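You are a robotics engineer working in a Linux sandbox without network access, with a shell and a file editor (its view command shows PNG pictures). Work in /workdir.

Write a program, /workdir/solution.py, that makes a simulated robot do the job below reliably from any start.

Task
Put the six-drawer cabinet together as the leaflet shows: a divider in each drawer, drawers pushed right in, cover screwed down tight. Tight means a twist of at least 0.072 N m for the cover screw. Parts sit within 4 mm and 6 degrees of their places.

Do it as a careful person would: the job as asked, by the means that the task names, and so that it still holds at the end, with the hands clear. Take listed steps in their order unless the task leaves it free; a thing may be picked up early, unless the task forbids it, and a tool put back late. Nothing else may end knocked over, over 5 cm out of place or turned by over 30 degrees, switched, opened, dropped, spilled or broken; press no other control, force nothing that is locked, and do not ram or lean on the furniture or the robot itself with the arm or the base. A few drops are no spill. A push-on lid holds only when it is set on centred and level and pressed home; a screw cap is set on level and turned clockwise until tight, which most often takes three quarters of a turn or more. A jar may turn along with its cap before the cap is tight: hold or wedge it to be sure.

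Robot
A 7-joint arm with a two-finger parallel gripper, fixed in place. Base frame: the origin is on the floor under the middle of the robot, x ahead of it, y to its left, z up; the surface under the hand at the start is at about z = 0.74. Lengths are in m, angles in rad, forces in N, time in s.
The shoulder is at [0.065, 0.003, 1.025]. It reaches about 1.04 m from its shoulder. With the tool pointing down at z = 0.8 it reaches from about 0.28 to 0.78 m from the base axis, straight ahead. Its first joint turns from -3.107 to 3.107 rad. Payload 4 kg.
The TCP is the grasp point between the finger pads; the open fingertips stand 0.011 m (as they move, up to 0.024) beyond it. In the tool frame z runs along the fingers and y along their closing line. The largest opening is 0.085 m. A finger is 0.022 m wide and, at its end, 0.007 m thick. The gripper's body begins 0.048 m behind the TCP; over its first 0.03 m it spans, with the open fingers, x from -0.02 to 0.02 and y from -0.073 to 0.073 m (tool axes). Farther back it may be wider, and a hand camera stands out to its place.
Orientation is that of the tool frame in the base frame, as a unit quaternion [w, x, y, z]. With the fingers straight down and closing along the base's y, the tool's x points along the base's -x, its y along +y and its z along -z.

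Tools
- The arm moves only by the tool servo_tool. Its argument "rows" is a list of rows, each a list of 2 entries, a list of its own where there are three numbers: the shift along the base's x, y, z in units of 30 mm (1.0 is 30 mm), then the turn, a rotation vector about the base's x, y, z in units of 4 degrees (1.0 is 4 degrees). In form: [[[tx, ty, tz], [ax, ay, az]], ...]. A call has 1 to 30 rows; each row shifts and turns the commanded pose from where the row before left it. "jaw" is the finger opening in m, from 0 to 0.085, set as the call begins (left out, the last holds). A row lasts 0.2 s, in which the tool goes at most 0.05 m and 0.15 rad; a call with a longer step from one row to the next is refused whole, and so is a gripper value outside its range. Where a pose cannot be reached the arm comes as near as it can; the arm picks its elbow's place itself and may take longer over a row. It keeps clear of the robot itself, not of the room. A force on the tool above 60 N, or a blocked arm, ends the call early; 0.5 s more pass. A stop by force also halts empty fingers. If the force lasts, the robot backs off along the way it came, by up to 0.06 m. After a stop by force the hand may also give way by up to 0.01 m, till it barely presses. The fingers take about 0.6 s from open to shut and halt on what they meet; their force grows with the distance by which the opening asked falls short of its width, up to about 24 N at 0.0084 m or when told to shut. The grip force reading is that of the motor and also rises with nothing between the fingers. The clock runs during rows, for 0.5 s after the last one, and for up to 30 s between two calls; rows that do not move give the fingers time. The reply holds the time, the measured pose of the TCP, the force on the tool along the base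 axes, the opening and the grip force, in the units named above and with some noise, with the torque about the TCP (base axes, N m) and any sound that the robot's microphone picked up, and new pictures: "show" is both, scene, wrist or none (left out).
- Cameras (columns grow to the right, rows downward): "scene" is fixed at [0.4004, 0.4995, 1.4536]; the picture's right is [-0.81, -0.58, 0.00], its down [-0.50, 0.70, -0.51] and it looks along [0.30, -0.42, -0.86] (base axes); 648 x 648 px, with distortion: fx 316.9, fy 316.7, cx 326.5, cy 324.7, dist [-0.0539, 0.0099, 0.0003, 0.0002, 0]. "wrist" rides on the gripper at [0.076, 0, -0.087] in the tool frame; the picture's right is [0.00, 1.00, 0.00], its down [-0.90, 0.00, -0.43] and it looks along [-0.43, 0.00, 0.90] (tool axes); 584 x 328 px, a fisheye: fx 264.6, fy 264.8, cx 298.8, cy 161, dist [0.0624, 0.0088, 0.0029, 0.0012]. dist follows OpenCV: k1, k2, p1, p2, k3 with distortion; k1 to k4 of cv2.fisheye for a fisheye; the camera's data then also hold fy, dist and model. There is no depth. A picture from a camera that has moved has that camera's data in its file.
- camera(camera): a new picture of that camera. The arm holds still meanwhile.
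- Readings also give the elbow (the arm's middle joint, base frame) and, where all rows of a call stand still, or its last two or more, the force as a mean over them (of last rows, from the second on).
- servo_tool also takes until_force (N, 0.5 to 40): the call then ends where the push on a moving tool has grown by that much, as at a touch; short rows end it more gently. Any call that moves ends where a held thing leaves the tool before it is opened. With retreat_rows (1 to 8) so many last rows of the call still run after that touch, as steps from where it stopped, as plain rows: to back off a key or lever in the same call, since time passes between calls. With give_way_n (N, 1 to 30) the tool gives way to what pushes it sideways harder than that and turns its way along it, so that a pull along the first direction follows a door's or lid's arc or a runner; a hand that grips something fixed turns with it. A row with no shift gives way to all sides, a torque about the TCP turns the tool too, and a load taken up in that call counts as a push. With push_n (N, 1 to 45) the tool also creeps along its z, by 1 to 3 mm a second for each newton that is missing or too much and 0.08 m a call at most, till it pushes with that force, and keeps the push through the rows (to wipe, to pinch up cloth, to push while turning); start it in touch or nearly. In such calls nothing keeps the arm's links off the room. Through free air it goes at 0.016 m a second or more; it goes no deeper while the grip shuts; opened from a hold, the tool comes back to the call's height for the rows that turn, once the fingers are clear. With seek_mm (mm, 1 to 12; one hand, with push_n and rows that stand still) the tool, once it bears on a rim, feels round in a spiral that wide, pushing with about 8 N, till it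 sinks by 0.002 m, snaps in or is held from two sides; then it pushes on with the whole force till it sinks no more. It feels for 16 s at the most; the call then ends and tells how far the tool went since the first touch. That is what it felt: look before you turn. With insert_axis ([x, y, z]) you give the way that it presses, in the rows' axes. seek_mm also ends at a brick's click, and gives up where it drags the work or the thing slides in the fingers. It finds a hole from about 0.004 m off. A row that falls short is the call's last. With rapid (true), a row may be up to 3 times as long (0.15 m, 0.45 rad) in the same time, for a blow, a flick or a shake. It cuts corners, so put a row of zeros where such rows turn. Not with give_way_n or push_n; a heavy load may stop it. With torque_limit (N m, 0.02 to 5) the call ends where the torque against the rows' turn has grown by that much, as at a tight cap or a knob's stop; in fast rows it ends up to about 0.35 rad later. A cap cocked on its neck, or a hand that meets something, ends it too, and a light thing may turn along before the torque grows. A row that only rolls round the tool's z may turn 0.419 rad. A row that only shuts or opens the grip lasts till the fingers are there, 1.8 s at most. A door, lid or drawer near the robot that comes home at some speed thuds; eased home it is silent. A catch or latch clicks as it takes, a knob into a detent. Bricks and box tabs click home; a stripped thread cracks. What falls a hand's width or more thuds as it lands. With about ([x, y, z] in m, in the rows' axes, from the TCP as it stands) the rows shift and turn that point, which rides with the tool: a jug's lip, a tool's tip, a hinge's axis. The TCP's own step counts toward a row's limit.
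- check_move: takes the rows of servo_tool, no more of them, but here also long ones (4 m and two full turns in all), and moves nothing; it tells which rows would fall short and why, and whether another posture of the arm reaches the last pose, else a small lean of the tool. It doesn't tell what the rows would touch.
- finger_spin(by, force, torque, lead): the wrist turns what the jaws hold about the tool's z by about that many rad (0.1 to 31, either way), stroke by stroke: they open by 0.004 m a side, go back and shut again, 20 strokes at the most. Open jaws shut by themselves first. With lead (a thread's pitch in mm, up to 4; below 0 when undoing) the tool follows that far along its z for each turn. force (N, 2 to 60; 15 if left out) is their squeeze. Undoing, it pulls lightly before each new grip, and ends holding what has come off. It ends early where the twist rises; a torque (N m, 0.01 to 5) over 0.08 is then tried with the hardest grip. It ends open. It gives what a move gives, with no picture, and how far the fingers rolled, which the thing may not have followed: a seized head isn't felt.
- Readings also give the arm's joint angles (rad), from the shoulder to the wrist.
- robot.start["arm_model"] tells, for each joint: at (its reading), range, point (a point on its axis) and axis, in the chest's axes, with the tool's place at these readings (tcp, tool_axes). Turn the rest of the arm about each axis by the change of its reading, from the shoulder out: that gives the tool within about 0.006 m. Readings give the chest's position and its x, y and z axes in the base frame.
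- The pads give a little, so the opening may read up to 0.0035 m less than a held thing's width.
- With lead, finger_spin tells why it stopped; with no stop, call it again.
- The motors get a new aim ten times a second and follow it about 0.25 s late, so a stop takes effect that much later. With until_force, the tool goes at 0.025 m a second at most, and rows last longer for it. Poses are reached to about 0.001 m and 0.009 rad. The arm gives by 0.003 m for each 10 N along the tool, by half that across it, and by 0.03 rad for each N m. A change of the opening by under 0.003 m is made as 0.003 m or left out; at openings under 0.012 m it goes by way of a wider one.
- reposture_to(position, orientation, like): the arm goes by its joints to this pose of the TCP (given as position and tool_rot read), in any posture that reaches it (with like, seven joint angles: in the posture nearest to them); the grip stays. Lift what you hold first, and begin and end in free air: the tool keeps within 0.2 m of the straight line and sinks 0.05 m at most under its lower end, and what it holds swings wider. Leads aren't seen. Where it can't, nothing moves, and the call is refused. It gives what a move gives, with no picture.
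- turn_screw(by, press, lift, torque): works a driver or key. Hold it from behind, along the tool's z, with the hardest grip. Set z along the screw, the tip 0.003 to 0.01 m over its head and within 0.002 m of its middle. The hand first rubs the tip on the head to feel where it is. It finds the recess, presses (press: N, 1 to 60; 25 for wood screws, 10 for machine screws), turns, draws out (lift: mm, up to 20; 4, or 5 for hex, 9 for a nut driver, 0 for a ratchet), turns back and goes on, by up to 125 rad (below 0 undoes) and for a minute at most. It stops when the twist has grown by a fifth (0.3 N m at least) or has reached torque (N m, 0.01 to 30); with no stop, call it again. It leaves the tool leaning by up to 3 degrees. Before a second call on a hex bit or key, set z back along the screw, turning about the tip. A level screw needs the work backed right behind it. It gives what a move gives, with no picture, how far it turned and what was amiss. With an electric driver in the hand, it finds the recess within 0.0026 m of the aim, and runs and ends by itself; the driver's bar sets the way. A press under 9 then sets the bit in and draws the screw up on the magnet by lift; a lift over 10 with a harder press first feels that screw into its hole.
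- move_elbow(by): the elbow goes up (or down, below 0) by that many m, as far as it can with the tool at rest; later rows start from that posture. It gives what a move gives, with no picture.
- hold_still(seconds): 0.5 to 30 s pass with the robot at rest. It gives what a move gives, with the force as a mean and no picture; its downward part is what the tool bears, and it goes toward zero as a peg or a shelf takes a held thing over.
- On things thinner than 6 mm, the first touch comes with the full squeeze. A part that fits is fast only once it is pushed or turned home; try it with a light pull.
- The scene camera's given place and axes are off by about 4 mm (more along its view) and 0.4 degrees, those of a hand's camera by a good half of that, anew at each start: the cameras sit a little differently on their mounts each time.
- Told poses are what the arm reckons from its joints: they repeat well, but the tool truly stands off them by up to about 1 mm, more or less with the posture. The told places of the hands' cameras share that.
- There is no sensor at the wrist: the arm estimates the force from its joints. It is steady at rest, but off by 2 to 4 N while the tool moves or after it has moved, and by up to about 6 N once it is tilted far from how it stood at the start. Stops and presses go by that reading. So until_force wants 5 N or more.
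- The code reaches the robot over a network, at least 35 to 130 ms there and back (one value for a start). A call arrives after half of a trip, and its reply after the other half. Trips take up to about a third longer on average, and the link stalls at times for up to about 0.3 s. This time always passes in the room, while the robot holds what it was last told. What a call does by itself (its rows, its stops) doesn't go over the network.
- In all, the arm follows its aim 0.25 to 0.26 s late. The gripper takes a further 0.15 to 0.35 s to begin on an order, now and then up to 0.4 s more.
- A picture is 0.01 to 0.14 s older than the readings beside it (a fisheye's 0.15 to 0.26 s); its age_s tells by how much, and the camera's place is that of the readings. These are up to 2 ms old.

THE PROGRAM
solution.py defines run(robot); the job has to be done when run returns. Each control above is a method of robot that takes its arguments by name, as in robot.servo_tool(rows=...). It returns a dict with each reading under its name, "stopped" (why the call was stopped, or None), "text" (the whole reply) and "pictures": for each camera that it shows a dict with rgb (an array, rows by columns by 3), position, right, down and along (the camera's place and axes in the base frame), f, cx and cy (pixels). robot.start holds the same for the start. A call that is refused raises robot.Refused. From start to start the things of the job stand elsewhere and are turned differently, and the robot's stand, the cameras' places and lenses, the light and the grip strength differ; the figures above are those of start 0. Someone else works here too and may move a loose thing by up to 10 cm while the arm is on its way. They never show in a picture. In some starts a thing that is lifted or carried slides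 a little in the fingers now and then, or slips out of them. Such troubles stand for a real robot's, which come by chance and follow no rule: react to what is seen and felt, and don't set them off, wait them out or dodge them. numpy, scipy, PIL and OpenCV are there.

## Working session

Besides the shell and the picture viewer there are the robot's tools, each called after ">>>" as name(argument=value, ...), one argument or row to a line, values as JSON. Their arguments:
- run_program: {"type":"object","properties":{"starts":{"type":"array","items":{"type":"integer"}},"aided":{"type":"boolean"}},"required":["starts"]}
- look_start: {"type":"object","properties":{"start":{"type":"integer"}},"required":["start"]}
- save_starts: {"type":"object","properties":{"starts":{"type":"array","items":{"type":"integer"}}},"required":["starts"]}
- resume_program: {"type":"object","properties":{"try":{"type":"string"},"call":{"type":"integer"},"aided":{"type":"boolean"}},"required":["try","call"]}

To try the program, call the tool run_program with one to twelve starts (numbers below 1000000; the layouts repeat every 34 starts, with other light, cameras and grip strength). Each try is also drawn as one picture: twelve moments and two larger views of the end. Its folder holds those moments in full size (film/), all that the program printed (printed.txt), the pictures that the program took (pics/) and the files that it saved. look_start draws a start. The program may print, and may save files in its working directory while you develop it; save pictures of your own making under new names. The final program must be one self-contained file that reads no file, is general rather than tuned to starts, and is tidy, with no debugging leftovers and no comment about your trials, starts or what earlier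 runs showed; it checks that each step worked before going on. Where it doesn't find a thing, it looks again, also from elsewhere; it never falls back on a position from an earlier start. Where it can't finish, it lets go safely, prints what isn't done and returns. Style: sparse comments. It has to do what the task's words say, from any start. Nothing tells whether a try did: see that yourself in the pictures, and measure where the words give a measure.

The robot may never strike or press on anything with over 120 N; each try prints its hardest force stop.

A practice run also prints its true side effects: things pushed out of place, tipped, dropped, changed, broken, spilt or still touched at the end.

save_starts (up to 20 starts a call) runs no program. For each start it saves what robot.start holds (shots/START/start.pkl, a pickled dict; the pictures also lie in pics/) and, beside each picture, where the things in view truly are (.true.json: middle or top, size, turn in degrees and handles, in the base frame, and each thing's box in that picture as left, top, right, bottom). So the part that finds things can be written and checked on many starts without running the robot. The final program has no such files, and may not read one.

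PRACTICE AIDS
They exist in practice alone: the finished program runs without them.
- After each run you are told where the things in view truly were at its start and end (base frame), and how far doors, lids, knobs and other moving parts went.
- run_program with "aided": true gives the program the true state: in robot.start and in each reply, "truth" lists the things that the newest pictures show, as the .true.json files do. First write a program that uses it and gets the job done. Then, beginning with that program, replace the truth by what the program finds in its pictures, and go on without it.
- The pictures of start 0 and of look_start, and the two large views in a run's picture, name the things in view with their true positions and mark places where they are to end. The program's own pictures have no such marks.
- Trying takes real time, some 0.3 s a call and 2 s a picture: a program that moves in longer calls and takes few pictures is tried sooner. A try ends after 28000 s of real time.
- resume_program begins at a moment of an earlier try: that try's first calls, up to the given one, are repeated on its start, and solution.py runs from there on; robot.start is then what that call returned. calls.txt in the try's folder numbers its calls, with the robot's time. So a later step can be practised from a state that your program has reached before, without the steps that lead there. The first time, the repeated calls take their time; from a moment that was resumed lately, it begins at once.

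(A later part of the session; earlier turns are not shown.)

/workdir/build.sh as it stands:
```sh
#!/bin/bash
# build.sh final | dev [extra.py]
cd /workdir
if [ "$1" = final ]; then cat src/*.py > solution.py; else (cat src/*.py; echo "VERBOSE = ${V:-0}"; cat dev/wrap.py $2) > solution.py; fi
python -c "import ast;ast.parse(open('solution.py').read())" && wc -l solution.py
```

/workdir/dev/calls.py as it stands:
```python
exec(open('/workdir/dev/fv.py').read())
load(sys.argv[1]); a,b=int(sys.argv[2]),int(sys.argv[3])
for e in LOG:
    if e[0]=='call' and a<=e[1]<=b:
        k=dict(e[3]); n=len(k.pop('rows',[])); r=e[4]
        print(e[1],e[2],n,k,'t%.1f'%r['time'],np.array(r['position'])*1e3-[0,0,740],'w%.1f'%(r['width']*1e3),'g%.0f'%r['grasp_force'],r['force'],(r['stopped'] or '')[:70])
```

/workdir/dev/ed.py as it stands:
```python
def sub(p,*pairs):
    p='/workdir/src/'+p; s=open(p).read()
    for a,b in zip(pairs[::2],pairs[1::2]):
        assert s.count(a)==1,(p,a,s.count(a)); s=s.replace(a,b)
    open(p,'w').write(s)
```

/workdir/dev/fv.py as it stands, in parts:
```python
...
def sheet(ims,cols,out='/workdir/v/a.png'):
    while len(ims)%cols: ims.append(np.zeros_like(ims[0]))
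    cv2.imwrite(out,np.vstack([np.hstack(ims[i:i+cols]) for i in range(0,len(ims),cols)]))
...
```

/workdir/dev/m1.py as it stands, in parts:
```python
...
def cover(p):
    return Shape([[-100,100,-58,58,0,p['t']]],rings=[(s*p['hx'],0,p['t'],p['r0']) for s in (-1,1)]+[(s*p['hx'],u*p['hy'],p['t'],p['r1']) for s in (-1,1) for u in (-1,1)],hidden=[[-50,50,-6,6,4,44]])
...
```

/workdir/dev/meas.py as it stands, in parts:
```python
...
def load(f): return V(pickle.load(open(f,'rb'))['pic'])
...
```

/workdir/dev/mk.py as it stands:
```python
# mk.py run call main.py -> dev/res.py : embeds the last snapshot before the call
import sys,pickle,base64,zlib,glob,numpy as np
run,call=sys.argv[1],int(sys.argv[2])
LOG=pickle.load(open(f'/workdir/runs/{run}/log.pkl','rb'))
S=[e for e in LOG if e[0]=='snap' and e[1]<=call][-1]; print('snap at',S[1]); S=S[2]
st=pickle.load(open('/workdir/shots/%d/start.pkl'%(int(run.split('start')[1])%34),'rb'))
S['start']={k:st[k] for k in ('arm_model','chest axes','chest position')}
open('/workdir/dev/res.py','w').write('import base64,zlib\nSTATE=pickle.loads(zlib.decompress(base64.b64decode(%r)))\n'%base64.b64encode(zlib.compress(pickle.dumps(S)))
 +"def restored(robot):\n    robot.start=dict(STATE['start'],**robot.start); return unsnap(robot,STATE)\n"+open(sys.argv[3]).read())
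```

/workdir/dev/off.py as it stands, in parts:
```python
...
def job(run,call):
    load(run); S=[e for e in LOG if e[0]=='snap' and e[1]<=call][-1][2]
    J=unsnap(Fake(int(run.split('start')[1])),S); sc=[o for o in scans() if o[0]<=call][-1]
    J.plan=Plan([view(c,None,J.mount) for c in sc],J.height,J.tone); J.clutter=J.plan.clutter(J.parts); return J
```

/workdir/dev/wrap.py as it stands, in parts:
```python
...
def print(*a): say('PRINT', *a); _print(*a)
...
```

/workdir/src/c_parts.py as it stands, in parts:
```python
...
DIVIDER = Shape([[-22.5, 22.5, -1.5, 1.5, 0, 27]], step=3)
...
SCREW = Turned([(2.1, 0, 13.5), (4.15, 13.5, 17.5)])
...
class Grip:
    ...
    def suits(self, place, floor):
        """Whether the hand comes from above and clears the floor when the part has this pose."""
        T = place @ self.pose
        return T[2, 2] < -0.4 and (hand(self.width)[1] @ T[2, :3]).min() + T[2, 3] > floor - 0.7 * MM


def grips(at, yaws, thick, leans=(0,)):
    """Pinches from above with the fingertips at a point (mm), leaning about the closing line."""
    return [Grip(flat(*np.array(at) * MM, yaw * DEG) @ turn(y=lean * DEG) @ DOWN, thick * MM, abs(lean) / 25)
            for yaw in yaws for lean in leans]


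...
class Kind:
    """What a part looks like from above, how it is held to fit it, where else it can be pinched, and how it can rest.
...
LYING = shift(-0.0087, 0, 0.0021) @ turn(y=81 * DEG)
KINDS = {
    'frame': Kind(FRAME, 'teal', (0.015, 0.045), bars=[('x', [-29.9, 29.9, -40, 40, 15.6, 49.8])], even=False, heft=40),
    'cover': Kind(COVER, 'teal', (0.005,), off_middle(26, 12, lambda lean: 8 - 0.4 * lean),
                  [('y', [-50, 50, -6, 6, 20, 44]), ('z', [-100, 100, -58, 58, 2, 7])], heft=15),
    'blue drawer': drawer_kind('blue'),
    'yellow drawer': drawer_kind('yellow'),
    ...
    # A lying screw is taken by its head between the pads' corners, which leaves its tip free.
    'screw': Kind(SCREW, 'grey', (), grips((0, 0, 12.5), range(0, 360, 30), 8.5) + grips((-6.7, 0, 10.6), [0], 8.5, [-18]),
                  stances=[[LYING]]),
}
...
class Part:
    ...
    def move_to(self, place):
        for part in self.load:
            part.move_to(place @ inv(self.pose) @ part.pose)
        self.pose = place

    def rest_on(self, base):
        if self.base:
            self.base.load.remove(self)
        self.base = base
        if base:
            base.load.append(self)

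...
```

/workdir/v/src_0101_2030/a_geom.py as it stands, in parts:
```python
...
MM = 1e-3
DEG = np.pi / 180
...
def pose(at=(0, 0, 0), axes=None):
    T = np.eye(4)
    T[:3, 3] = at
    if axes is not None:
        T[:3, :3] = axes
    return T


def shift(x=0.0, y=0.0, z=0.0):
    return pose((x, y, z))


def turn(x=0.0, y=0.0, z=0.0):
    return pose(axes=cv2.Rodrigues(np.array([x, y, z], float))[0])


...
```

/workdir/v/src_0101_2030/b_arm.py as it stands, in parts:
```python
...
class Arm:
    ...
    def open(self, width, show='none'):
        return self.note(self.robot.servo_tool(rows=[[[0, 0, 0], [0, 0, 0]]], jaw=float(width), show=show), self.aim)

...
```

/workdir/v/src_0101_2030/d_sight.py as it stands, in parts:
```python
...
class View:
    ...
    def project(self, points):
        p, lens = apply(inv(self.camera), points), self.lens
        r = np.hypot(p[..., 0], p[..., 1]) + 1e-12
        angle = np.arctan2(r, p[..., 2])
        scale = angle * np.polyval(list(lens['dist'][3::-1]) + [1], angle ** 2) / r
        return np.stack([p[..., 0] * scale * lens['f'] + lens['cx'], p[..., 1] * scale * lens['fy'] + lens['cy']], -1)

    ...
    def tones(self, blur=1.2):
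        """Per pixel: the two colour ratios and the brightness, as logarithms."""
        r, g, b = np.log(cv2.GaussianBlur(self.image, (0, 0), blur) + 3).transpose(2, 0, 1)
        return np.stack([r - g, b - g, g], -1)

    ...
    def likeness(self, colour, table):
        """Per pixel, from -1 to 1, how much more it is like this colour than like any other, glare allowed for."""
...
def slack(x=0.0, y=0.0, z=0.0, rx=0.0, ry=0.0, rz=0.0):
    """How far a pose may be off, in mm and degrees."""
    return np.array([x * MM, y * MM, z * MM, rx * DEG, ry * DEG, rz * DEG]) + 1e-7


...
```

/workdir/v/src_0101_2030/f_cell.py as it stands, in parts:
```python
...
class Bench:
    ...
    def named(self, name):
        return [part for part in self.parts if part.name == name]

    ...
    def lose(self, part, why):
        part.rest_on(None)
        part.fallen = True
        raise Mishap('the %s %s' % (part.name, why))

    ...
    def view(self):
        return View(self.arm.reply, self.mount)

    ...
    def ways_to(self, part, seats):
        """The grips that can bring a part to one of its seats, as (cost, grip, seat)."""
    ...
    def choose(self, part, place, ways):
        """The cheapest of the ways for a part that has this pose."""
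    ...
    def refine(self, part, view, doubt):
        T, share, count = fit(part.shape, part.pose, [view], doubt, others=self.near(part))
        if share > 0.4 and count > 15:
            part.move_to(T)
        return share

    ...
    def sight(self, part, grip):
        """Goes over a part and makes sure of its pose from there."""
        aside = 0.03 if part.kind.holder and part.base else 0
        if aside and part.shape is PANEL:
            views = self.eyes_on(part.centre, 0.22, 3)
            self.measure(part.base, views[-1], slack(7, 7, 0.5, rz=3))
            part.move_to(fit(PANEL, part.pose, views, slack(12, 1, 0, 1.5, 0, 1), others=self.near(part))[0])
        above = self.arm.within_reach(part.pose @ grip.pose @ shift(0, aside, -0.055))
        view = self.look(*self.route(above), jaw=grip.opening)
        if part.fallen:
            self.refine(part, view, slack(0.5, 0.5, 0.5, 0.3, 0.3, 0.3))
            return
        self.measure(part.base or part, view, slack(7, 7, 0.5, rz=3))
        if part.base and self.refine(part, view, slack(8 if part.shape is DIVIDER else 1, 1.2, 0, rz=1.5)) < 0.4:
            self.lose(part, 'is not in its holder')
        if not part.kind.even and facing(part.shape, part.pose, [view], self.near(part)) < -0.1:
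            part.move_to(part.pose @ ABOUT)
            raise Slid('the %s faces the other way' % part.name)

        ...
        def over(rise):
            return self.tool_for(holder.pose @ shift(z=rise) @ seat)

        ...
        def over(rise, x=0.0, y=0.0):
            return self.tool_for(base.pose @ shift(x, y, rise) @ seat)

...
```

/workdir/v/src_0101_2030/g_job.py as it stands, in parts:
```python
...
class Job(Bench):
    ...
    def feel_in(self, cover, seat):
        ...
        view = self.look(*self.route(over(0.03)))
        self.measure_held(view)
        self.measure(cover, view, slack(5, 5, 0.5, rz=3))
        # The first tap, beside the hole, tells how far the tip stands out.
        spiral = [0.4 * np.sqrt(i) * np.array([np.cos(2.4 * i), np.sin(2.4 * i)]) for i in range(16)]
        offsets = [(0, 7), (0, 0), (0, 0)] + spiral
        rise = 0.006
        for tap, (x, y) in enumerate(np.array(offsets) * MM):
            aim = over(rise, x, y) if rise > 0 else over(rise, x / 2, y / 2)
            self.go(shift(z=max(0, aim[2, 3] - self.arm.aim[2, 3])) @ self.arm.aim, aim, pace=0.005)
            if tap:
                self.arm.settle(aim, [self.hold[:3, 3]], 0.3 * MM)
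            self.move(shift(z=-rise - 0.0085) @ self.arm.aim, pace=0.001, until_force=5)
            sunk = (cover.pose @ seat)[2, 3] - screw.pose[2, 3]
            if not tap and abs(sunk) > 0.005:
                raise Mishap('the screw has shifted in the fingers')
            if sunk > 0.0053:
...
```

```bash
cd /workdir; python - <<'P'
exec(open('/workdir/dev/ed.py').read())
sub('c_parts.py',
 "def grips(at, yaws, thick, leans=(0,)):", "def grips(at, yaws, thick, leans=(0,), cost=0.0):",
 "thick * MM, abs(lean) / 25)", "thick * MM, cost + abs(lean) / 25)",
 """    'screw': Kind(SCREW, 'grey', (), grips((0, 0, 12.5), range(0, 360, 30), 8.5) + grips((-6.7, 0, 10.6), [0], 8.5, [-18]),
                  stances=[[LYING]]),""",
 """    'screw': Kind(SCREW, 'grey', (), grips((0, 0, 12.5), range(0, 360, 30), 8.5) + grips((-6.7, 0, 10.6), [0], 8.5, [-18])
                  + grips((0, 0, 12.5), range(0, 360, 45), 8.5, (-15, 15), 0.7), stances=[[LYING]]),""")
sub('f_cell.py',
 """        if part.base and self.refine(part, view, slack(8 if part.shape is DIVIDER else 1, 1.2, 0, rz=1.5)) < 0.4:
            self.lose(part, 'is not in its holder')""",
 """        doubt = slack(8 if part.shape is DIVIDER else 1, 1.2, 0, rz=1.5)
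        if part.base and self.refine(part, view, doubt) < (0.2 if part.shape is SCREW else 0.4):
            self.lose(part, 'is not in its holder')""")
sub('g_job.py', "over(rise, x / 2, y / 2)", "over(rise, 0.7 * x, 0.7 * y)")
P
grep -n "def grips" -A4 src/c_parts.py | awk '{print length($0)}'; cat > dev/q43.py <<'P'
exec(open('/workdir/dev/off.py').read())
J=job('044_start31',361)
rack=J.named('rack')[0]; cover=J.named('cover')[0]
hole=shift(0.094,0,0.007)
print([g.suits(LYING,0) for g in KINDS['screw'].grips].count(True))
for dx in (0,0.03,0.06,0.09):
    rack.move_to(shift(0.03*(dx>0))@rack.pose)
    s=Part('screw',rack.pose@shift(-0.018,0.127,0.0062),rack); J.parts.append(s); t=time.time()
    ways=J.ways_to(s,[cover.pose@hole@turn(z=y*DEG) for y in range(0,360,20)])
    c,g,_=J.choose(s,s.pose,ways); print(s.centre,c,g and g.cost,time.time()-t)
    J.parts.remove(s); s.rest_on(None)
P
python dev/q43.py
```

```text
52
100
119
49
3
1
[0.734 0.226 0.755] 0.8644072147230761 0.0 2.438127279281616
[0.764 0.226 0.755] 1.3223321966225958 1.2999999999999998 2.373389959335327
[0.794 0.226 0.755] 1.3210853497090844 1.2999999999999998 2.341679334640503
[0.824 0.226 0.755] 2.1193459998891178 1.2999999999999998 2.3073859214782715
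```

```bash
cd /workdir; rm -rf runs/04[123]_*/pics; V=0 ./build.sh dev
```

```text
2266 solution.py
```

>>> run_program(
  starts=[108,109,110,111,124,118,126,121],
  aided=true,
)

```text
start 108: the program ran to its end; ended at 1873 s after 674 calls; force stops 0; side effects: none; picture: runs/046_start108/film.png
truly, at the start (base frame, m): cabinet frame middle [0.632, 0.012, 0.786], turned -10.0 degrees; cabinet back panel middle [0.601, -0.246, 0.78], turned -87.0 degrees; cabinet shelf middle [0.733, -0.202, 0.758], turned -72.0 degrees; blue plastic drawer middle [0.5, 0.267, 0.756], turned -84.0 degrees; white divider middle [0.466, 0.186, 0.758], turned -90.0 degrees; blue plastic drawer middle [0.491, 0.503, 0.756], turned 115.0 degrees; white divider middle [0.5, 0.186, 0.758], turned -90.0 degrees; blue plastic drawer middle [0.652, 0.348, 0.756], turned -91.0 degrees; white divider middle [0.534, 0.186, 0.758], turned -90.0 degrees; yellow plastic drawer middle [0.501, 0.383, 0.756], turned -77.0 degrees; white divider middle [0.568, 0.186, 0.758], turned -90.0 degrees; yellow plastic drawer middle [0.731, 0.273, 0.756], turned -88.0 degrees; white divider middle [0.602, 0.186, 0.758], turned -90.0 degrees; yellow plastic drawer middle [0.736, 0.477, 0.756], turned -167.0 degrees; white divider middle [0.636, 0.186, 0.758], turned -90.0 degrees; cabinet cover middle [0.487, -0.245, 0.762], turned -91.0 degrees
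truly, at the end (base frame, m): cabinet frame middle [0.633, 0.012, 0.786], turned -10.0 degrees; cabinet back panel middle [0.642, 0.063, 0.791], turned -10.0 degrees; yellow plastic drawer middle [0.632, 0.005, 0.81], turned -9.0 degrees; yellow plastic drawer middle [0.689, -0.005, 0.81], turned -10.0 degrees; cabinet cover middle [0.633, 0.012, 0.848], turned -10.0 degrees; cover screw middle [0.725, -0.004, 0.827], turned -94.0 degrees; slotted divider block middle [0.572, 0.186, 0.747], turned -90.0 degrees; slotted panel block middle [0.601, -0.246, 0.75], turned -87.0 degrees
The cabinet is assembled.

start 109: the program ran to its end; ended at 2166 s after 680 calls; force stops 0; side effects: none; picture: runs/046_start109/film.png
truly, at the start (base frame, m): cabinet frame middle [0.557, -0.119, 0.786], turned 9.0 degrees; cabinet back panel middle [0.53, -0.376, 0.78], turned -87.0 degrees; cabinet shelf middle [0.655, -0.374, 0.758], turned -88.0 degrees; blue plastic drawer middle [0.47, 0.171, 0.756], turned -87.0 degrees; white divider middle [0.419, 0.037, 0.758], turned -75.0 degrees; blue plastic drawer middle [0.428, 0.408, 0.756], turned -46.0 degrees; white divider middle [0.451, 0.046, 0.758], turned -75.0 degrees; blue plastic drawer middle [0.622, 0.257, 0.756], turned -99.0 degrees; white divider middle [0.484, 0.055, 0.758], turned -75.0 degrees; yellow plastic drawer middle [0.471, 0.287, 0.756], turned -79.0 degrees; white divider middle [0.517, 0.064, 0.758], turned -75.0 degrees; yellow plastic drawer middle [0.618, 0.168, 0.756], turned -90.0 degrees; white divider middle [0.55, 0.073, 0.758], turned -75.0 degrees; yellow plastic drawer middle [0.666, 0.395, 0.756], turned -115.0 degrees; white divider middle [0.583, 0.082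, 0.758], turned -75.0 degrees; cabinet cover middle [0.429, -0.309, 0.762], turned -88.0 degrees
truly, at the end (base frame, m): cabinet frame middle [0.558, -0.119, 0.786], turned 9.0 degrees; cabinet back panel middle [0.55, -0.068, 0.791], turned 9.0 degrees; cabinet shelf middle [0.559, -0.122, 0.808], turned -171.0 degrees; blue plastic drawer middle [0.615, -0.117, 0.772], turned 9.0 degrees; blue plastic drawer middle [0.502, -0.135, 0.772], turned 9.0 degrees; blue plastic drawer middle [0.559, -0.126, 0.772], turned 9.0 degrees; yellow plastic drawer middle [0.559, -0.126, 0.81], turned 10.0 degrees; yellow plastic drawer middle [0.503, -0.134, 0.81], turned 9.0 degrees; yellow plastic drawer middle [0.616, -0.117, 0.81], turned 10.0 degrees; cabinet cover middle [0.558, -0.119, 0.848], turned 9.0 degrees; cover screw middle [0.65, -0.104, 0.827], turned -73.0 degrees; slotted divider block middle [0.521, 0.065, 0.747], turned -75.0 degrees
The cabinet is assembled.

start 110: the program ran to its end; ended at 2406 s after 751 calls; force stops 0; side effects: none; picture: runs/046_start110/film.png
truly, at the start (base frame, m): cabinet frame middle [0.572, 0.062, 0.786], turned 103.0 degrees; cabinet back panel middle [0.613, -0.172, 0.78], turned -80.0 degrees; cabinet shelf middle [0.752, -0.039, 0.758], turned 69.0 degrees; blue plastic drawer middle [0.517, 0.321, 0.756], turned -89.0 degrees; white divider middle [0.486, 0.236, 0.758], turned -93.0 degrees; blue plastic drawer middle [0.478, 0.487, 0.756], turned -101.0 degrees; white divider middle [0.52, 0.234, 0.758], turned -93.0 degrees; blue plastic drawer middle [0.64, 0.405, 0.756], turned -89.0 degrees; white divider middle [0.554, 0.232, 0.758], turned -93.0 degrees; yellow plastic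 drawer middle [0.509, 0.401, 0.756], turned -90.0 degrees; white divider middle [0.588, 0.23, 0.758], turned -93.0 degrees; yellow plastic drawer middle [0.686, 0.326, 0.756], turned -84.0 degrees; white divider middle [0.622, 0.228, 0.758], turned -93.0 degrees; yellow plastic drawer middle [0.621, 0.513, 0.756], turned -73.0 degrees; white divider middle [0.656, 0.227, 0.758], turned -93.0 degrees; cabinet cover middle [0.487, -0.202, 0.762], turned -82.0 degrees
truly, at the end (base frame, m): cabinet frame middle [0.573, 0.059, 0.786], turned 104.0 degrees; cabinet back panel middle [0.523, 0.047, 0.791], turned -76.0 degrees; cabinet cover middle [0.573, 0.06, 0.848], turned -76.0 degrees; cover screw middle [0.551, 0.151, 0.827], turned -94.0 degrees; slotted panel block middle [0.614, -0.172, 0.75], turned -81.0 degrees; slotted divider block middle [0.591, 0.234, 0.747], turned -91.0 degrees
The cabinet is assembled.

start 111: the program ran to its end; ended at 1985 s after 626 calls; force stops 0; side effects: none; picture: runs/046_start111/film.png
truly, at the start (base frame, m): cabinet frame middle [0.586, 0.078, 0.786], turned -26.0 degrees; cabinet back panel middle [0.608, -0.224, 0.78], turned -80.0 degrees; cabinet shelf middle [0.78, -0.186, 0.758], turned -100.0 degrees; blue plastic drawer middle [0.485, 0.326, 0.756], turned -93.0 degrees; white divider middle [0.486, 0.229, 0.758], turned -90.0 degrees; blue plastic drawer middle [0.501, 0.571, 0.756], turned -156.0 degrees; white divider middle [0.52, 0.229, 0.758], turned -90.0 degrees; blue plastic drawer middle [0.654, 0.405, 0.756], turned -76.0 degrees; white divider middle [0.554, 0.23, 0.758], turned -90.0 degrees; yellow plastic drawer middle [0.472, 0.43, 0.756], turned -105.0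 degrees; white divider middle [0.588, 0.23, 0.758], turned -90.0 degrees; yellow plastic drawer middle [0.692, 0.317, 0.756], turned -93.0 degrees; white divider middle [0.622, 0.23, 0.758], turned -90.0 degrees; yellow plastic drawer middle [0.709, 0.558, 0.756], turned -35.0 degrees; white divider middle [0.656, 0.23, 0.758], turned -90.0 degrees; cabinet cover middle [0.476, -0.144, 0.762], turned -89.0 degrees
truly, at the end (base frame, m): cabinet frame middle [0.586, 0.079, 0.786], turned -26.0 degrees; cabinet back panel middle [0.609, 0.125, 0.791], turned -26.0 degrees; blue plastic drawer middle [0.635, 0.047, 0.772], turned -27.0 degrees; blue plastic drawer middle [0.533, 0.097, 0.772], turned -26.0 degrees; yellow plastic drawer middle [0.583, 0.072, 0.81], turned -27.0 degrees; yellow plastic drawer middle [0.533, 0.097, 0.81], turned -26.0 degrees; yellow plastic drawer middle [0.636, 0.046, 0.81], turned -26.0 degrees; cabinet cover middle [0.586, 0.079, 0.848], turned -26.0 degrees; cover screw middle [0.502, 0.12, 0.827], turned 71.0 degrees; cover screw middle [0.671, 0.037, 0.827], turned -95.0 degrees; slotted panel block middle [0.609, -0.224, 0.75], turned -80.0 degrees; slotted divider block middle [0.591, 0.23, 0.747], turned -90.0 degrees
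The cabinet is assembled.

start 124: the program ran to its end; ended at 8571 s after 1841 calls; force stops 0; side effects: none; picture: runs/046_start124/film.png
truly, at the start (base frame, m): cabinet frame middle [0.74, -0.074, 0.786], turned 8.0 degrees; cabinet back panel middle [0.591, -0.315, 0.78], turned -107.0 degrees; cabinet shelf middle [0.803, -0.272, 0.758], turned -109.0 degrees; blue plastic drawer middle [0.562, 0.219, 0.756], turned -86.0 degrees; white divider middle [0.537, 0.105, 0.758], turned -80.0 degrees; blue plastic drawer middle [0.552, 0.408, 0.756], turned -123.0 degrees; white divider middle [0.57, 0.111, 0.758], turned -80.0 degrees; blue plastic drawer middle [0.69, 0.297, 0.756], turned -96.0 degrees; white divider middle [0.603, 0.117, 0.758], turned -80.0 degrees; yellow plastic drawer middle [0.559, 0.301, 0.756], turned -90.0 degrees; white divider middle [0.637, 0.123, 0.758], turned -80.0 degrees; yellow plastic drawer middle [0.719, 0.218, 0.756], turned -90.0 degrees; white divider middle [0.67, 0.129, 0.758], turned -80.0 degrees; yellow plastic drawer middle [0.691, 0.445, 0.756], turned -13.0 degrees; white divider middle [0.704, 0.135, 0.758], turned -80.0 degrees; cabinet cover middle [0.545, -0.078, 0.762], turned 89.0 degrees
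truly, at the end (base frame, m): cabinet frame middle [0.695, -0.03, 0.786], turned 83.0 degrees; cabinet back panel middle [0.644, -0.023, 0.791], turned 83.0 degrees; cabinet shelf middle [0.819, -0.289, 0.791], turned 131.0 degrees; blue plastic drawer middle [0.695, -0.086, 0.772], turned 83.0 degrees; white divider middle [0.464, 0.061, 0.742], turned -66.0 degrees; blue plastic drawer middle [0.702, -0.031, 0.772], turned 82.0 degrees; white divider middle [0.688, -0.086, 0.774], turned -98.0 degrees; blue plastic drawer middle [0.71, 0.026, 0.772], turned 83.0 degrees; white divider middle [0.696, -0.03, 0.773], turned -98.0 degrees; yellow plastic drawer middle [0.554, 0.301, 0.756], turned -91.0 degrees; white divider middle [0.704, 0.027, 0.774], turned 82.0 degrees; yellow plastic drawer middle [0.719, 0.218, 0.756], turned -90.0 degrees; white divider middle [0.67, 0.128, 0.758], turned -80.0 degrees; yellow plastic drawer middle [0.691, 0.445, 0.756], turned -13.0 degrees; white divider middle [0.703, 0.134, 0.758], turned -80.0 degrees; cabinet cover middle [0.545, -0.078, 0.762], turned 89.0 degrees
Not done: fitting a shelf into the frame and the steps after it; no shelf is to be seen.

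start 118: the program ran to its end; ended at 3069 s after 946 calls; force stops 0; side effects: none; picture: runs/046_start118/film.png
truly, at the start (base frame, m): cabinet frame middle [0.559, 0.103, 0.786], turned 56.0 degrees; cabinet back panel middle [0.635, -0.127, 0.78], turned -95.0 degrees; cabinet shelf middle [0.788, -0.185, 0.758], turned 0.0 degrees; blue plastic drawer middle [0.459, 0.368, 0.756], turned -90.0 degrees; white divider middle [0.457, 0.278, 0.758], turned -86.0 degrees; blue plastic drawer middle [0.447, 0.542, 0.756], turned -105.0 degrees; white divider middle [0.491, 0.281, 0.758], turned -86.0 degrees; blue plastic drawer middle [0.654, 0.48, 0.756], turned -99.0 degrees; white divider middle [0.525, 0.283, 0.758], turned -86.0 degrees; yellow plastic drawer middle [0.515, 0.446, 0.756], turned -88.0 degrees; white divider middle [0.559, 0.286, 0.758], turned -86.0 degrees; yellow plastic drawer middle [0.682, 0.391, 0.756], turned -95.0 degrees; white divider middle [0.593, 0.289, 0.758], turned -86.0 degrees; yellow plastic drawer middle [0.642, 0.602, 0.756], turned -163.0 degrees; white divider middle [0.627, 0.291, 0.758], turned -86.0 degrees; cabinet cover middle [0.448, -0.145, 0.762], turned -87.0 degrees
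truly, at the end (base frame, m): cabinet frame middle [0.559, 0.103, 0.786], turned 56.0 degrees; cabinet back panel middle [0.517, 0.132, 0.791], turned 56.0 degrees; yellow plastic drawer middle [0.534, 0.051, 0.81], turned 56.0 degrees; yellow plastic drawer middle [0.566, 0.098, 0.81], turned 57.0 degrees; yellow plastic drawer middle [0.596, 0.146, 0.81], turned 56.0 degrees; cabinet cover middle [0.559, 0.102, 0.848], turned 56.0 degrees; cover screw middle [0.612, 0.181, 0.827], turned -126.0 degrees; slotted panel block middle [0.657, -0.094, 0.75], turned -91.0 degrees; slotted divider block middle [0.562, 0.286, 0.747], turned -86.0 degrees
The cabinet is assembled.

start 126: the program ran to its end; ended at 2115 s after 641 calls; force stops 0; side effects: none; picture: runs/046_start126/film.png
truly, at the start (base frame, m): cabinet frame middle [0.465, 0.111, 0.786], turned 9.0 degrees; cabinet back panel middle [0.549, -0.166, 0.78], turned -116.0 degrees; cabinet shelf middle [0.704, -0.12, 0.758], turned 85.0 degrees; blue plastic drawer middle [0.406, 0.347, 0.756], turned -86.0 degrees; white divider middle [0.353, 0.238, 0.758], turned -82.0 degrees; blue plastic drawer middle [0.401, 0.588, 0.756], turned 106.0 degrees; white divider middle [0.387, 0.242, 0.758], turned -82.0 degrees; blue plastic drawer middle [0.645, 0.442, 0.756], turned -84.0 degrees; white divider middle [0.42, 0.247, 0.758], turned -82.0 degrees; yellow plastic drawer middle [0.421, 0.453, 0.756], turned -122.0 degrees; white divider middle [0.454, 0.252, 0.758], turned -82.0 degrees; yellow plastic drawer middle [0.561, 0.351, 0.756], turned -98.0 degrees; white divider middle [0.488, 0.256, 0.758], turned -82.0 degrees; yellow plastic drawer middle [0.651, 0.562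, 0.756], turned -166.0 degrees; white divider middle [0.521, 0.261, 0.758], turned -82.0 degrees; cabinet cover middle [0.383, -0.133, 0.762], turned -92.0 degrees
truly, at the end (base frame, m): cabinet frame middle [0.465, 0.111, 0.786], turned 9.0 degrees; cabinet back panel middle [0.458, 0.162, 0.791], turned -171.0 degrees; cabinet shelf middle [0.465, 0.108, 0.808], turned -171.0 degrees; blue plastic drawer middle [0.411, 0.094, 0.772], turned 9.0 degrees; blue plastic drawer middle [0.523, 0.113, 0.772], turned 9.0 degrees; blue plastic drawer middle [0.467, 0.104, 0.772], turned 9.0 degrees; yellow plastic drawer middle [0.465, 0.104, 0.81], turned 9.0 degrees; yellow plastic drawer middle [0.41, 0.094, 0.81], turned 9.0 degrees; yellow plastic drawer middle [0.522, 0.113, 0.81], turned 10.0 degrees; cabinet cover middle [0.465, 0.111, 0.848], turned 9.0 degrees; cover screw middle [0.558, 0.126, 0.827], turned -7.0 degrees; slotted panel block middle [0.548, -0.165, 0.75], turned -116.0 degrees; slotted divider block middle [0.457, 0.252, 0.747], turned -83.0 degrees
The cabinet is assembled.

start 121: the program ran to its end; ended at 2491 s after 852 calls; force stops 0; side effects: none; picture: runs/046_start121/film.png
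truly, at the start (base frame, m): cabinet frame middle [0.573, 0.078, 0.786], turned 175.0 degrees; cabinet back panel middle [0.587, -0.167, 0.78], turned -92.0 degrees; cabinet shelf middle [0.711, -0.117, 0.758], turned -71.0 degrees; blue plastic drawer middle [0.472, 0.299, 0.756], turned -91.0 degrees; white divider middle [0.438, 0.199, 0.758], turned -85.0 degrees; blue plastic drawer middle [0.546, 0.522, 0.756], turned 123.0 degrees; white divider middle [0.472, 0.203, 0.758], turned -85.0 degrees; blue plastic drawer middle [0.751, 0.409, 0.756], turned -97.0 degrees; white divider middle [0.506, 0.206, 0.758], turned -85.0 degrees; yellow plastic drawer middle [0.515, 0.396, 0.756], turned -109.0 degrees; white divider middle [0.54, 0.209, 0.758], turned -85.0 degrees; yellow plastic drawer middle [0.704, 0.33, 0.756], turned -89.0 degrees; white divider middle [0.574, 0.212, 0.758], turned -85.0 degrees; yellow plastic drawer middle [0.711, 0.53, 0.756], turned 16.0 degrees; white divider middle [0.608, 0.216, 0.758], turned -85.0 degrees; cabinet cover middle [0.472, -0.208, 0.762], turned -90.0 degrees
truly, at the end (base frame, m): cabinet frame middle [0.573, 0.078, 0.786], turned 175.0 degrees; cabinet back panel middle [0.568, 0.026, 0.791], turned -5.0 degrees; cabinet shelf middle [0.573, 0.08, 0.808], turned -5.0 degrees; blue plastic drawer middle [0.63, 0.08, 0.772], turned 175.0 degrees; blue plastic drawer middle [0.574, 0.086, 0.772], turned 175.0 degrees; blue plastic drawer middle [0.517, 0.09, 0.772], turned 175.0 degrees; yellow plastic drawer middle [0.63, 0.081, 0.81], turned 175.0 degrees; yellow plastic drawer middle [0.574, 0.085, 0.81], turned 175.0 degrees; yellow plastic drawer middle [0.518, 0.09, 0.81], turned 175.0 degrees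; cabinet cover middle [0.572, 0.078, 0.848], turned -5.0 degrees; cover screw middle [0.666, 0.07, 0.827], turned 22.0 degrees; slotted panel block middle [0.587, -0.17, 0.75], turned -91.0 degrees; slotted divider block middle [0.543, 0.209, 0.747], turned -85.0 degrees
The cabinet is assembled.
```

```bash
cd /workdir; for s in 108 109 110 111 118 126 121 124; do echo "== $s"; grep -h "MISHAP\|drag\|slide\|push_in\|REFUSED\|END\|cpu" runs/046_start$s/log.txt | cut -c1-110 | head -16; done
```

```text
== 108
 489  1330   MISHAP in take the screw has come to lie awkwardly
 674  1873 cpu 121 MB 286
== 109
 226   446   MISHAP in insert the shelf does not go in
 519  1449   MISHAP in take the screw is not taken
 648  2009   MISHAP in tighten the fingers have missed the screw
 680  2166 cpu 191 MB 422
== 110
  57   166   MISHAP in take the blue drawer is not taken
 137   342   MISHAP in insert the divider has slipped out
 170   470   MISHAP in transfer the divider is not where it was put
 209   598   MISHAP in insert the divider has slid in the fingers
 306   798   MISHAP in insert the yellow drawer has slipped out
 552  1579   MISHAP in feel_in the screw has slipped out
 591  1699   MISHAP in feel_in the screw has slipped out
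 623  1814   MISHAP in take the screw has come to lie awkwardly
 651  1906   MISHAP in take the screw has slipped out
 751  2406 cpu 241 MB 416
== 111
 477  1373   MISHAP in take the screw is not taken
 626  1985 cpu 128 MB 304
== 118
 169   392   MISHAP in take the divider has slipped out
 226   580   MISHAP in take the shelf has slipped out
 337   867   MISHAP in take the yellow drawer faces the other way
 561  1668   MISHAP in take the fingers meet something at the screw
 612  1843   MISHAP in take the arm was stopped: stopped in row 7: the force on the tool changed by as much as
 658  1966   MISHAP in take the fingers meet something at the screw
 707  2109   MISHAP in take the fingers meet something at the screw
 752  2230   MISHAP in take the fingers meet something at the screw
 826  2476   MISHAP in take the arm was stopped: stopped in row 7: the force on the tool changed by as much as
 946  3069 cpu 385 MB 418
== 126
  35   113   MISHAP in insert the back panel has slid in the fingers
 132   330   MISHAP in take the divider has slipped out
 159   436   MISHAP in take the divider has slipped out
 641  2115 cpu 120 MB 409
== 121
  68   162   MISHAP in insert the back panel does not go in
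  96   243   MISHAP in insert the back panel has slid in the fingers
 159   346   MISHAP in insert the back panel has slid in the fingers
 193   414   MISHAP in insert the back panel has slid in the fingers
 236   516   MISHAP in insert the back panel has slid in the fingers
 439   968   MISHAP in insert the yellow drawer has slipped out
 852  2491 cpu 194 MB 419
== 124
  95   252   MISHAP in insert the blue drawer has slipped out
 146   391   MISHAP in insert the divider has slipped out
 268   837   MISHAP in take the shelf has slipped out
 317  1052   MISHAP in take the divider is not taken
 348  1166   MISHAP in take the divider is not taken
 444  1591   MISHAP in transfer the shelf is not where it was put
 507  1915   MISHAP in install no shelf is to be seen
 573  2260   MISHAP in install no shelf is to be seen
 638  2600   MISHAP in install no shelf is to be seen
 702  2925   MISHAP in install no shelf is to be seen
 767  3258   MISHAP in install no shelf is to be seen
 832  3585   MISHAP in install no shelf is to be seen
 895  3901   MISHAP in install no shelf is to be seen
 962  4246   MISHAP in install no shelf is to be seen
1028  4584   MISHAP in install no shelf is to be seen
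1092  4902   MISHAP in install no shelf is to be seen
```

```bash
cd /workdir; awk '$1>=262 && $1<=510' runs/046_start124/log.txt | grep -v "facing\|settle\|   fit" | cut -c1-150 | sed 's/found frame.*/found/' | head -90
```

```text
 262   809 LOCATE 814 divider spot [832.0, 10.0, 862.0] at [878.0, 27.3, 894.4] up [-0.98, 0.2, 0.01] merit 0.28 5s
 262   809 found
 262   809 fetch shelf 
 262   809 transfer shelf 0 w3 c0.21 (4, 240, 1) 
 262   809 take shelf w3 c0.21 (4, 240, 1)
 267   835    HELD 828 SHELF (0.6 0.0 -0.4 | -0.0 -0.1 -0.2) 0.73/432
 268   837   ! servo_tool z82 stopped in row 5: the held thing left the tool; the commande 
 268   837   MISHAP in take the shelf has slipped out
 268   837 recover 
 281   865 hunt shelf
 286   892 LOCATE 882 shelf spot [784.0, -246.0, 772.0] at [803.4, -272.4, 758.5] up [0.0, 0.0, 1.0] merit 0.66 6s
 286   892 hunt divider
 291   926 LOCATE 898 divider spot [464.0, 66.0, 748.0] at [411.3, 87.8, 751.9] up [-0.03, 0.2, 0.98] merit 0.20 4s
 297   960 LOCATE 915 divider spot [565.0, 80.0, 770.0] at [547.4, 33.5, 815.5] up [0.36, -0.06, 0.93] merit -0.76 3s
 304   996 LOCATE 934 divider spot [880.0, 114.0, 796.0] at [907.0, 138.3, 750.5] up [-0.02, 0.65, 0.76] merit 0.48 6s
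 310  1032 LOCATE 951 divider spot [880.0, 98.0, 862.0] at [904.2, 98.9, 831.1] up [-0.91, -0.22, 0.35] merit 0.52 6s
 310  1032 found
 310  1032 fetch divider 
 310  1032 transfer divider 0 w3 c0.27 (1, 60, 0) 
 310  1032 take divider w3 c0.27 (1, 60, 0)
 316  1050 release 
 317  1052   MISHAP in take the divider is not taken
 317  1052 recover 
 330  1084 hunt divider
 335  1110 LOCATE 1021 divider spot [880.0, 106.0, 850.0] at [910.7, 97.9, 823.3] up [-0.84, -0.53, 0.13] merit 0.42 6s
 341  1147 LOCATE 1038 divider spot [904.0, 98.0, 770.0] at [906.3, 110.3, 752.8] up [-0.01, 0.61, 0.79] merit 0.52 5s
 341  1147 found
 341  1147 fetch divider 
 341  1147 transfer divider 0 w3 c0.19 (1, 165, 0) 
 341  1147 take divider w3 c0.19 (1, 165, 0)
 347  1164 release 
 348  1166   MISHAP in take the divider is not taken
 348  1166 recover 
 362  1198 hunt divider
 368  1227 LOCATE 1112 divider spot [880.0, 74.0, 796.0] at [909.3, 58.8, 748.1] up [-0.01, 0.62, 0.78] merit 0.41 6s
 375  1265 LOCATE 1131 divider spot [906.0, 110.0, 770.0] at [901.8, 82.5, 768.5] up [-0.96, -0.13, 0.25] merit 0.37 5s
 381  1300 LOCATE 1148 divider spot [872.0, 114.0, 862.0] at [906.8, 85.4, 830.3] up [0.97, 0.08, 0.24] merit 0.26 6s
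 388  1339 LOCATE 1167 divider spot [912.0, -38.0, 748.0] at [912.6, -49.3, 750.6] up [-0.03, 0.69, 0.72] merit 0.46 5s
 388  1339 found
 388  1339 inspect 
 403  1392 hunt divider
 409  1421 LOCATE 1237 divider spot [880.0, 114.0, 796.0] at [907.0, 91.2, 750.7] up [0.06, -0.59, 0.81] merit 0.41 6s
 416  1461 LOCATE 1256 divider spot [906.0, 110.0, 770.0] at [931.8, 136.4, 776.3] up [-0.29, 0.79, 0.54] merit 0.49 6s
 422  1496 LOCATE 1273 divider spot [880.0, 98.0, 862.0] at [905.4, 98.5, 831.4] up [0.92, 0.22, 0.33] merit 0.47 6s
 428  1531 LOCATE 1290 divider spot [840.0, 10.0, 856.0] at [882.3, 37.0, 888.9] up [-0.87, -0.18, 0.46] merit 0.43 6s
 428  1531 found
 428  1531 fetch shelf 
 428  1531 transfer shelf 1 w3 c0.21 (1, 300, 0) 
 428  1531 take shelf w3 c0.21 (1, 300, 0)
 433  1555    HELD 1304 SHELF (0.1 -0.0 -0.8 | -0.0 0.1 -0.1) 0.78/410
 434  1557 set_down 
 435  1563    HELD 1310 SHELF (-0.0 0.1 -0.0 | 0.2 -0.0 0.1) 0.71/413
 437  1568 release 
 444  1591 LOCATE 1334 shelf spot [820.0, -290.0, 791.0] at [894.5, -345.8, 886.9] up [-0.15, -0.31, 0.94] merit 0.15 5s
 444  1591   MISHAP in transfer the shelf is not where it was put
 444  1591 recover 
 456  1625 hunt shelf
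 460  1644 LOCATE 1382 shelf spot [976.0, -214.0, 820.0] at [976.9, -118.7, 825.4] up [-0.68, 0.03, -0.74] merit 0.42 7s
 466  1680 LOCATE 1399 shelf spot [820.0, -290.0, 770.0] at [922.7, -184.9, 857.5] up [0.9, 0.35, -0.26] merit 0.14 6s
 472  1714 LOCATE 1416 shelf spot [872.0, 82.0, 820.0] at [955.2, 128.9, 829.5] up [-0.91, -0.07, -0.41] merit 0.42 9s
 477  1742 LOCATE 1431 shelf spot [1024.0, 106.0, 850.0] at [937.4, 93.8, 838.3] up [0.99, -0.15, -0.08] merit 0.00 7s
 477  1742 hunt divider
 483  1777 LOCATE 1448 divider spot [880.0, 106.0, 856.0] at [899.0, 98.8, 828.1] up [-0.87, 0.45, 0.18] merit 0.45 6s
 489  1813 LOCATE 1465 divider spot [906.0, 110.0, 770.0] at [908.9, 137.1, 750.4] up [-0.1, 0.7, 0.7] merit 0.42 5s
 496  1850 LOCATE 1484 divider spot [880.0, 74.0, 802.0] at [904.5, 63.6, 756.0] up [-0.02, 0.61, 0.79] merit 0.44 6s
 503  1888 LOCATE 1503 divider spot [856.0, 98.0, 832.0] at [890.0, 110.6, 834.4] up [-0.34, 0.15, 0.93] merit 0.38 6s
 503  1888 found
 503  1888 inspect 
 507  1915   MISHAP in install no shelf is to be seen
 507  1915 recover 
```

View /workdir/runs/046_start124/film.png

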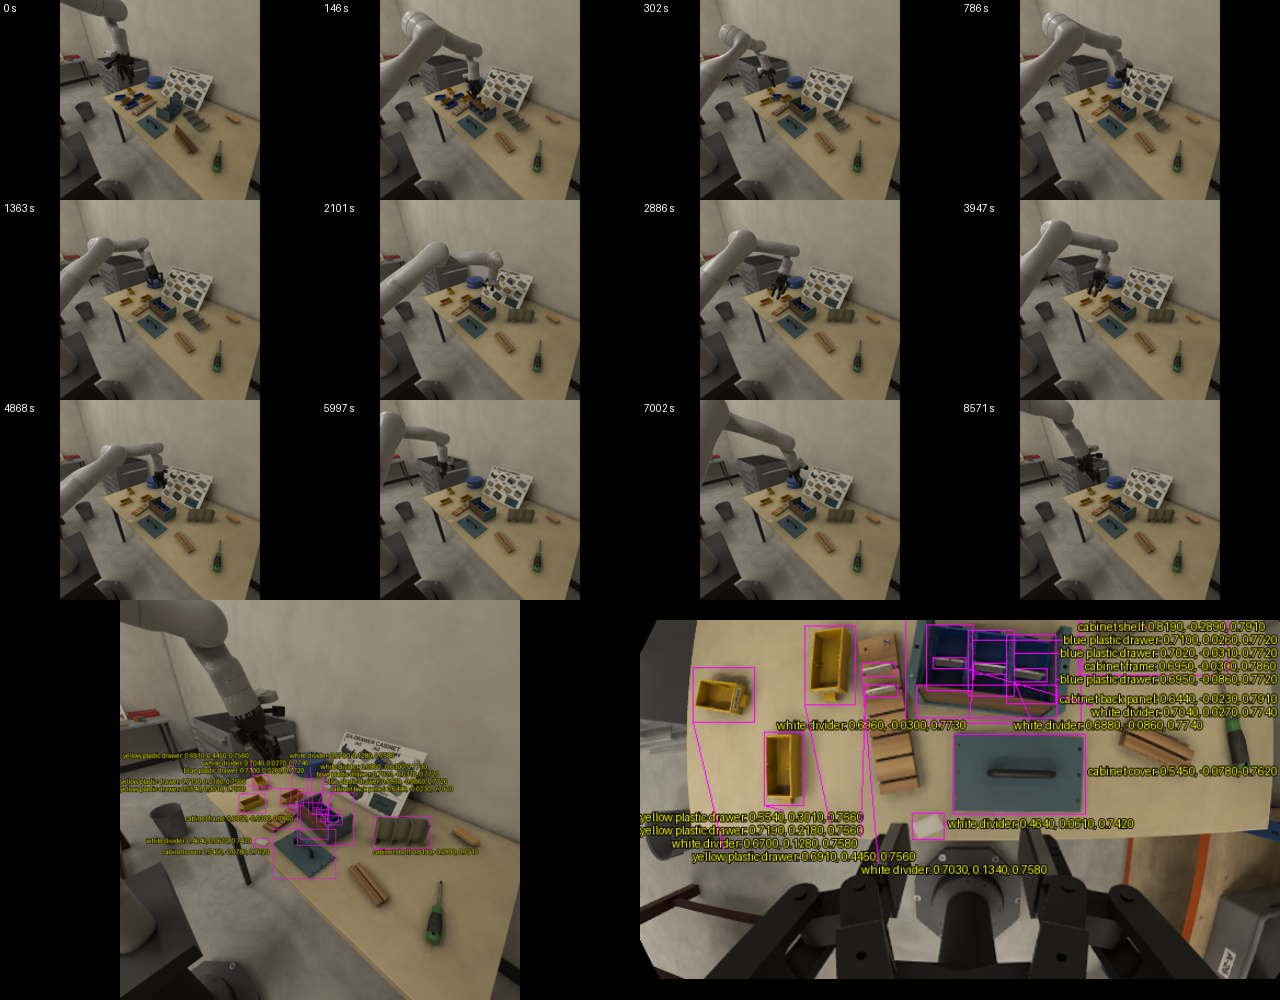

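```bash
cd /workdir; cat dev/lv.py | cut -c1-250; cat > dev/q44.py <<'P'
exec(open('/workdir/dev/lv.py').read())
load(sys.argv[1]); ims=[]
for i in map(int,sys.argv[2:]):
    _,call,name,vs,spot,height,table,parts,r,far=LOG[i]; print(name,'table',table)
    for c,cam in vs:
        v=view(c,cam); u=np.rint(v.project(spot)).astype(int); h=90; u=u.clip(h,[584-h,328-h]); sl=np.s_[u[1]-h:u[1]+h,u[0]-h:u[0]+h]
        im=v.image[sl][...,::-1]; im=np.uint8(np.clip(im/np.percentile(im,99.5)*255,0,255)); k=v.likeness(KINDS[name].colour,table)[sl]
        ims.append(np.vstack([cv2.resize(im,None,fx=2,fy=2),cv2.resize(np.uint8(np.dstack([127+127*k]*3)),None,fx=2,fy=2)]))
        p=np.rint(v.project(spot)).astype(int); print('  ',(v.tones(3)-table)[p[1],p[0]])
sheet(ims,4)
P
python dev/q44.py 046_start124 898 1334
```

```text
# lv.py run scale half idx...  overlay of logged locate() results
exec(open('/workdir/dev/fv.py').read())
FAR=[]
def largs(i):
    _,call,name,vs,spot,h,tone,parts,r=LOG[i][:9]; FAR[:]=[view(*v) for v in (LOG[i][9] if len(LOG[i])>9 else [])]
    return Part(name),[view(*v) for v in vs],spot,h,tone,[Part(n,T) for n,T in parts],r
def lshow(part,V,T,parts,half,sc,txt):
    out=[]
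    for v in V:
        u=v.project(apply(T,part.shape.centre)).round().astype(int); x=int(np.clip(u[0],half,584-half)); y=int(np.clip(u[1],half,328-half))
        out.append(draw(v,[(part.shape,T)],(x-half,y-half,x+half,y+half),sc,txt,parts))
    return out
if sys.argv[0].endswith('lv.py'):
    ims=[]
    for a in sys.argv[3:]:
        if 'start' in a: load(a); continue
        part,V,spot,h,tone,parts,r=largs(int(a)); ims+=lshow(part,V,r[0],parts,int(sys.argv[2]),float(sys.argv[1]),a)
    sheet(ims,4)
divider table [ 0.116 -0.291  4.904]
   [-0.054  0.174  0.165]
   [-0.056  0.184  0.304]
   [-0.052  0.172  0.177]
   [-0.047  0.146  0.038]
shelf table [ 0.116 -0.291  4.904]
   [ 0.012 -0.042 -0.718]Traceback (most recent call last):
  File "/workdir/dev/q44.py", line 9, in <module>
    p=np.rint(v.project(spot)).astype(int); print('  ',(v.tones(3)-table)[p[1],p[0]])
                                                       ~~~~~~~~~~~~~~~~~~^^^^^^^^^^^
IndexError: index -767 is out of bounds for axis 0 with size 328
```

```bash
cd /workdir; sed -i 's/p=np.rint(v.project(spot)).astype(int); print(.*/p=np.rint(v.project(spot)).astype(int); print("  ",c,p,v.camera[:3,3],v.camera[:3,2])/' dev/q44.py; python dev/q44.py 046_start124 898 1334; python dev/calls.py 046_start124 437 444 | cut -c1-200
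```

```text
divider table [ 0.116 -0.291  4.904]
   288 [295 115] [0.465 0.048 0.922] [-0.044  0.268 -0.962]
   289 [297 115] [ 0.572 -0.014  0.857] [-0.705  0.515 -0.487]
   290 [297 116] [0.544 0.175 0.857] [-0.51  -0.707 -0.489]
   291 [297 117] [0.355 0.147 0.857] [ 0.704 -0.515 -0.49 ]
shelf table [ 0.116 -0.291  4.904]
   440 [297 116] [ 0.609 -0.382  0.976] [ 0.798  0.356 -0.487]
   442 [ 291 -767] [ 0.604 -0.209  0.976] [-0.815  0.312 -0.487]
   443 [298  59] [ 0.789 -0.279  1.084] [-0.25   0.098 -0.963]
   444 [299 117] [ 0.727 -0.079  0.975] [ 0.355 -0.798 -0.487]
437 servo_tool 6 {'show': 'none', 'until_force': 6} t1567.5 [ 779.1 -287.3   56.6] w2.7 g34 [-0.1, 0.0, -0.9] 
438 servo_tool 1 {'jaw': 0.014700000000000001, 'show': 'none'} t1568.6 [ 779.  -287.2   55.3] w14.8 g0 [-0.4, -0.2, 0.2] 
439 servo_tool 6 {'show': 'wrist', 'jaw': np.float64(0.0177)} t1570.4 [ 743.5 -318.3   83.9] w18.0 g0 [0.2, 0.7, -0.7] 
440 servo_tool 13 {'show': 'wrist', 'jaw': 0.05} t1573.9 [ 711.6 -338.   206.8] w50.0 g0 [-0.8, 0.2, -0.1] 
441 servo_tool 30 {'show': 'none', 'jaw': 0.05} t1580.4 [ 500.1 -167.7  206.2] w50.0 g0 [-2.1, 1.5, -1.1] 
442 servo_tool 1 {'show': 'wrist', 'jaw': 0.05} t1581.2 [ 500.  -167.6  206.1] w50.0 g0 [-2.0, 1.5, -1.0] 
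443 servo_tool 13 {'show': 'wrist', 'jaw': 0.05} t1584.4 [ 735.9 -257.   244.3] w50.0 g0 [-1.7, 0.0, -0.2] 
444 servo_tool 29 {'show': 'wrist', 'jaw': 0.05} t1590.8 [ 770.8 -182.1  206. ] w50.0 g0 [1.1, 0.3, -0.3] 
```

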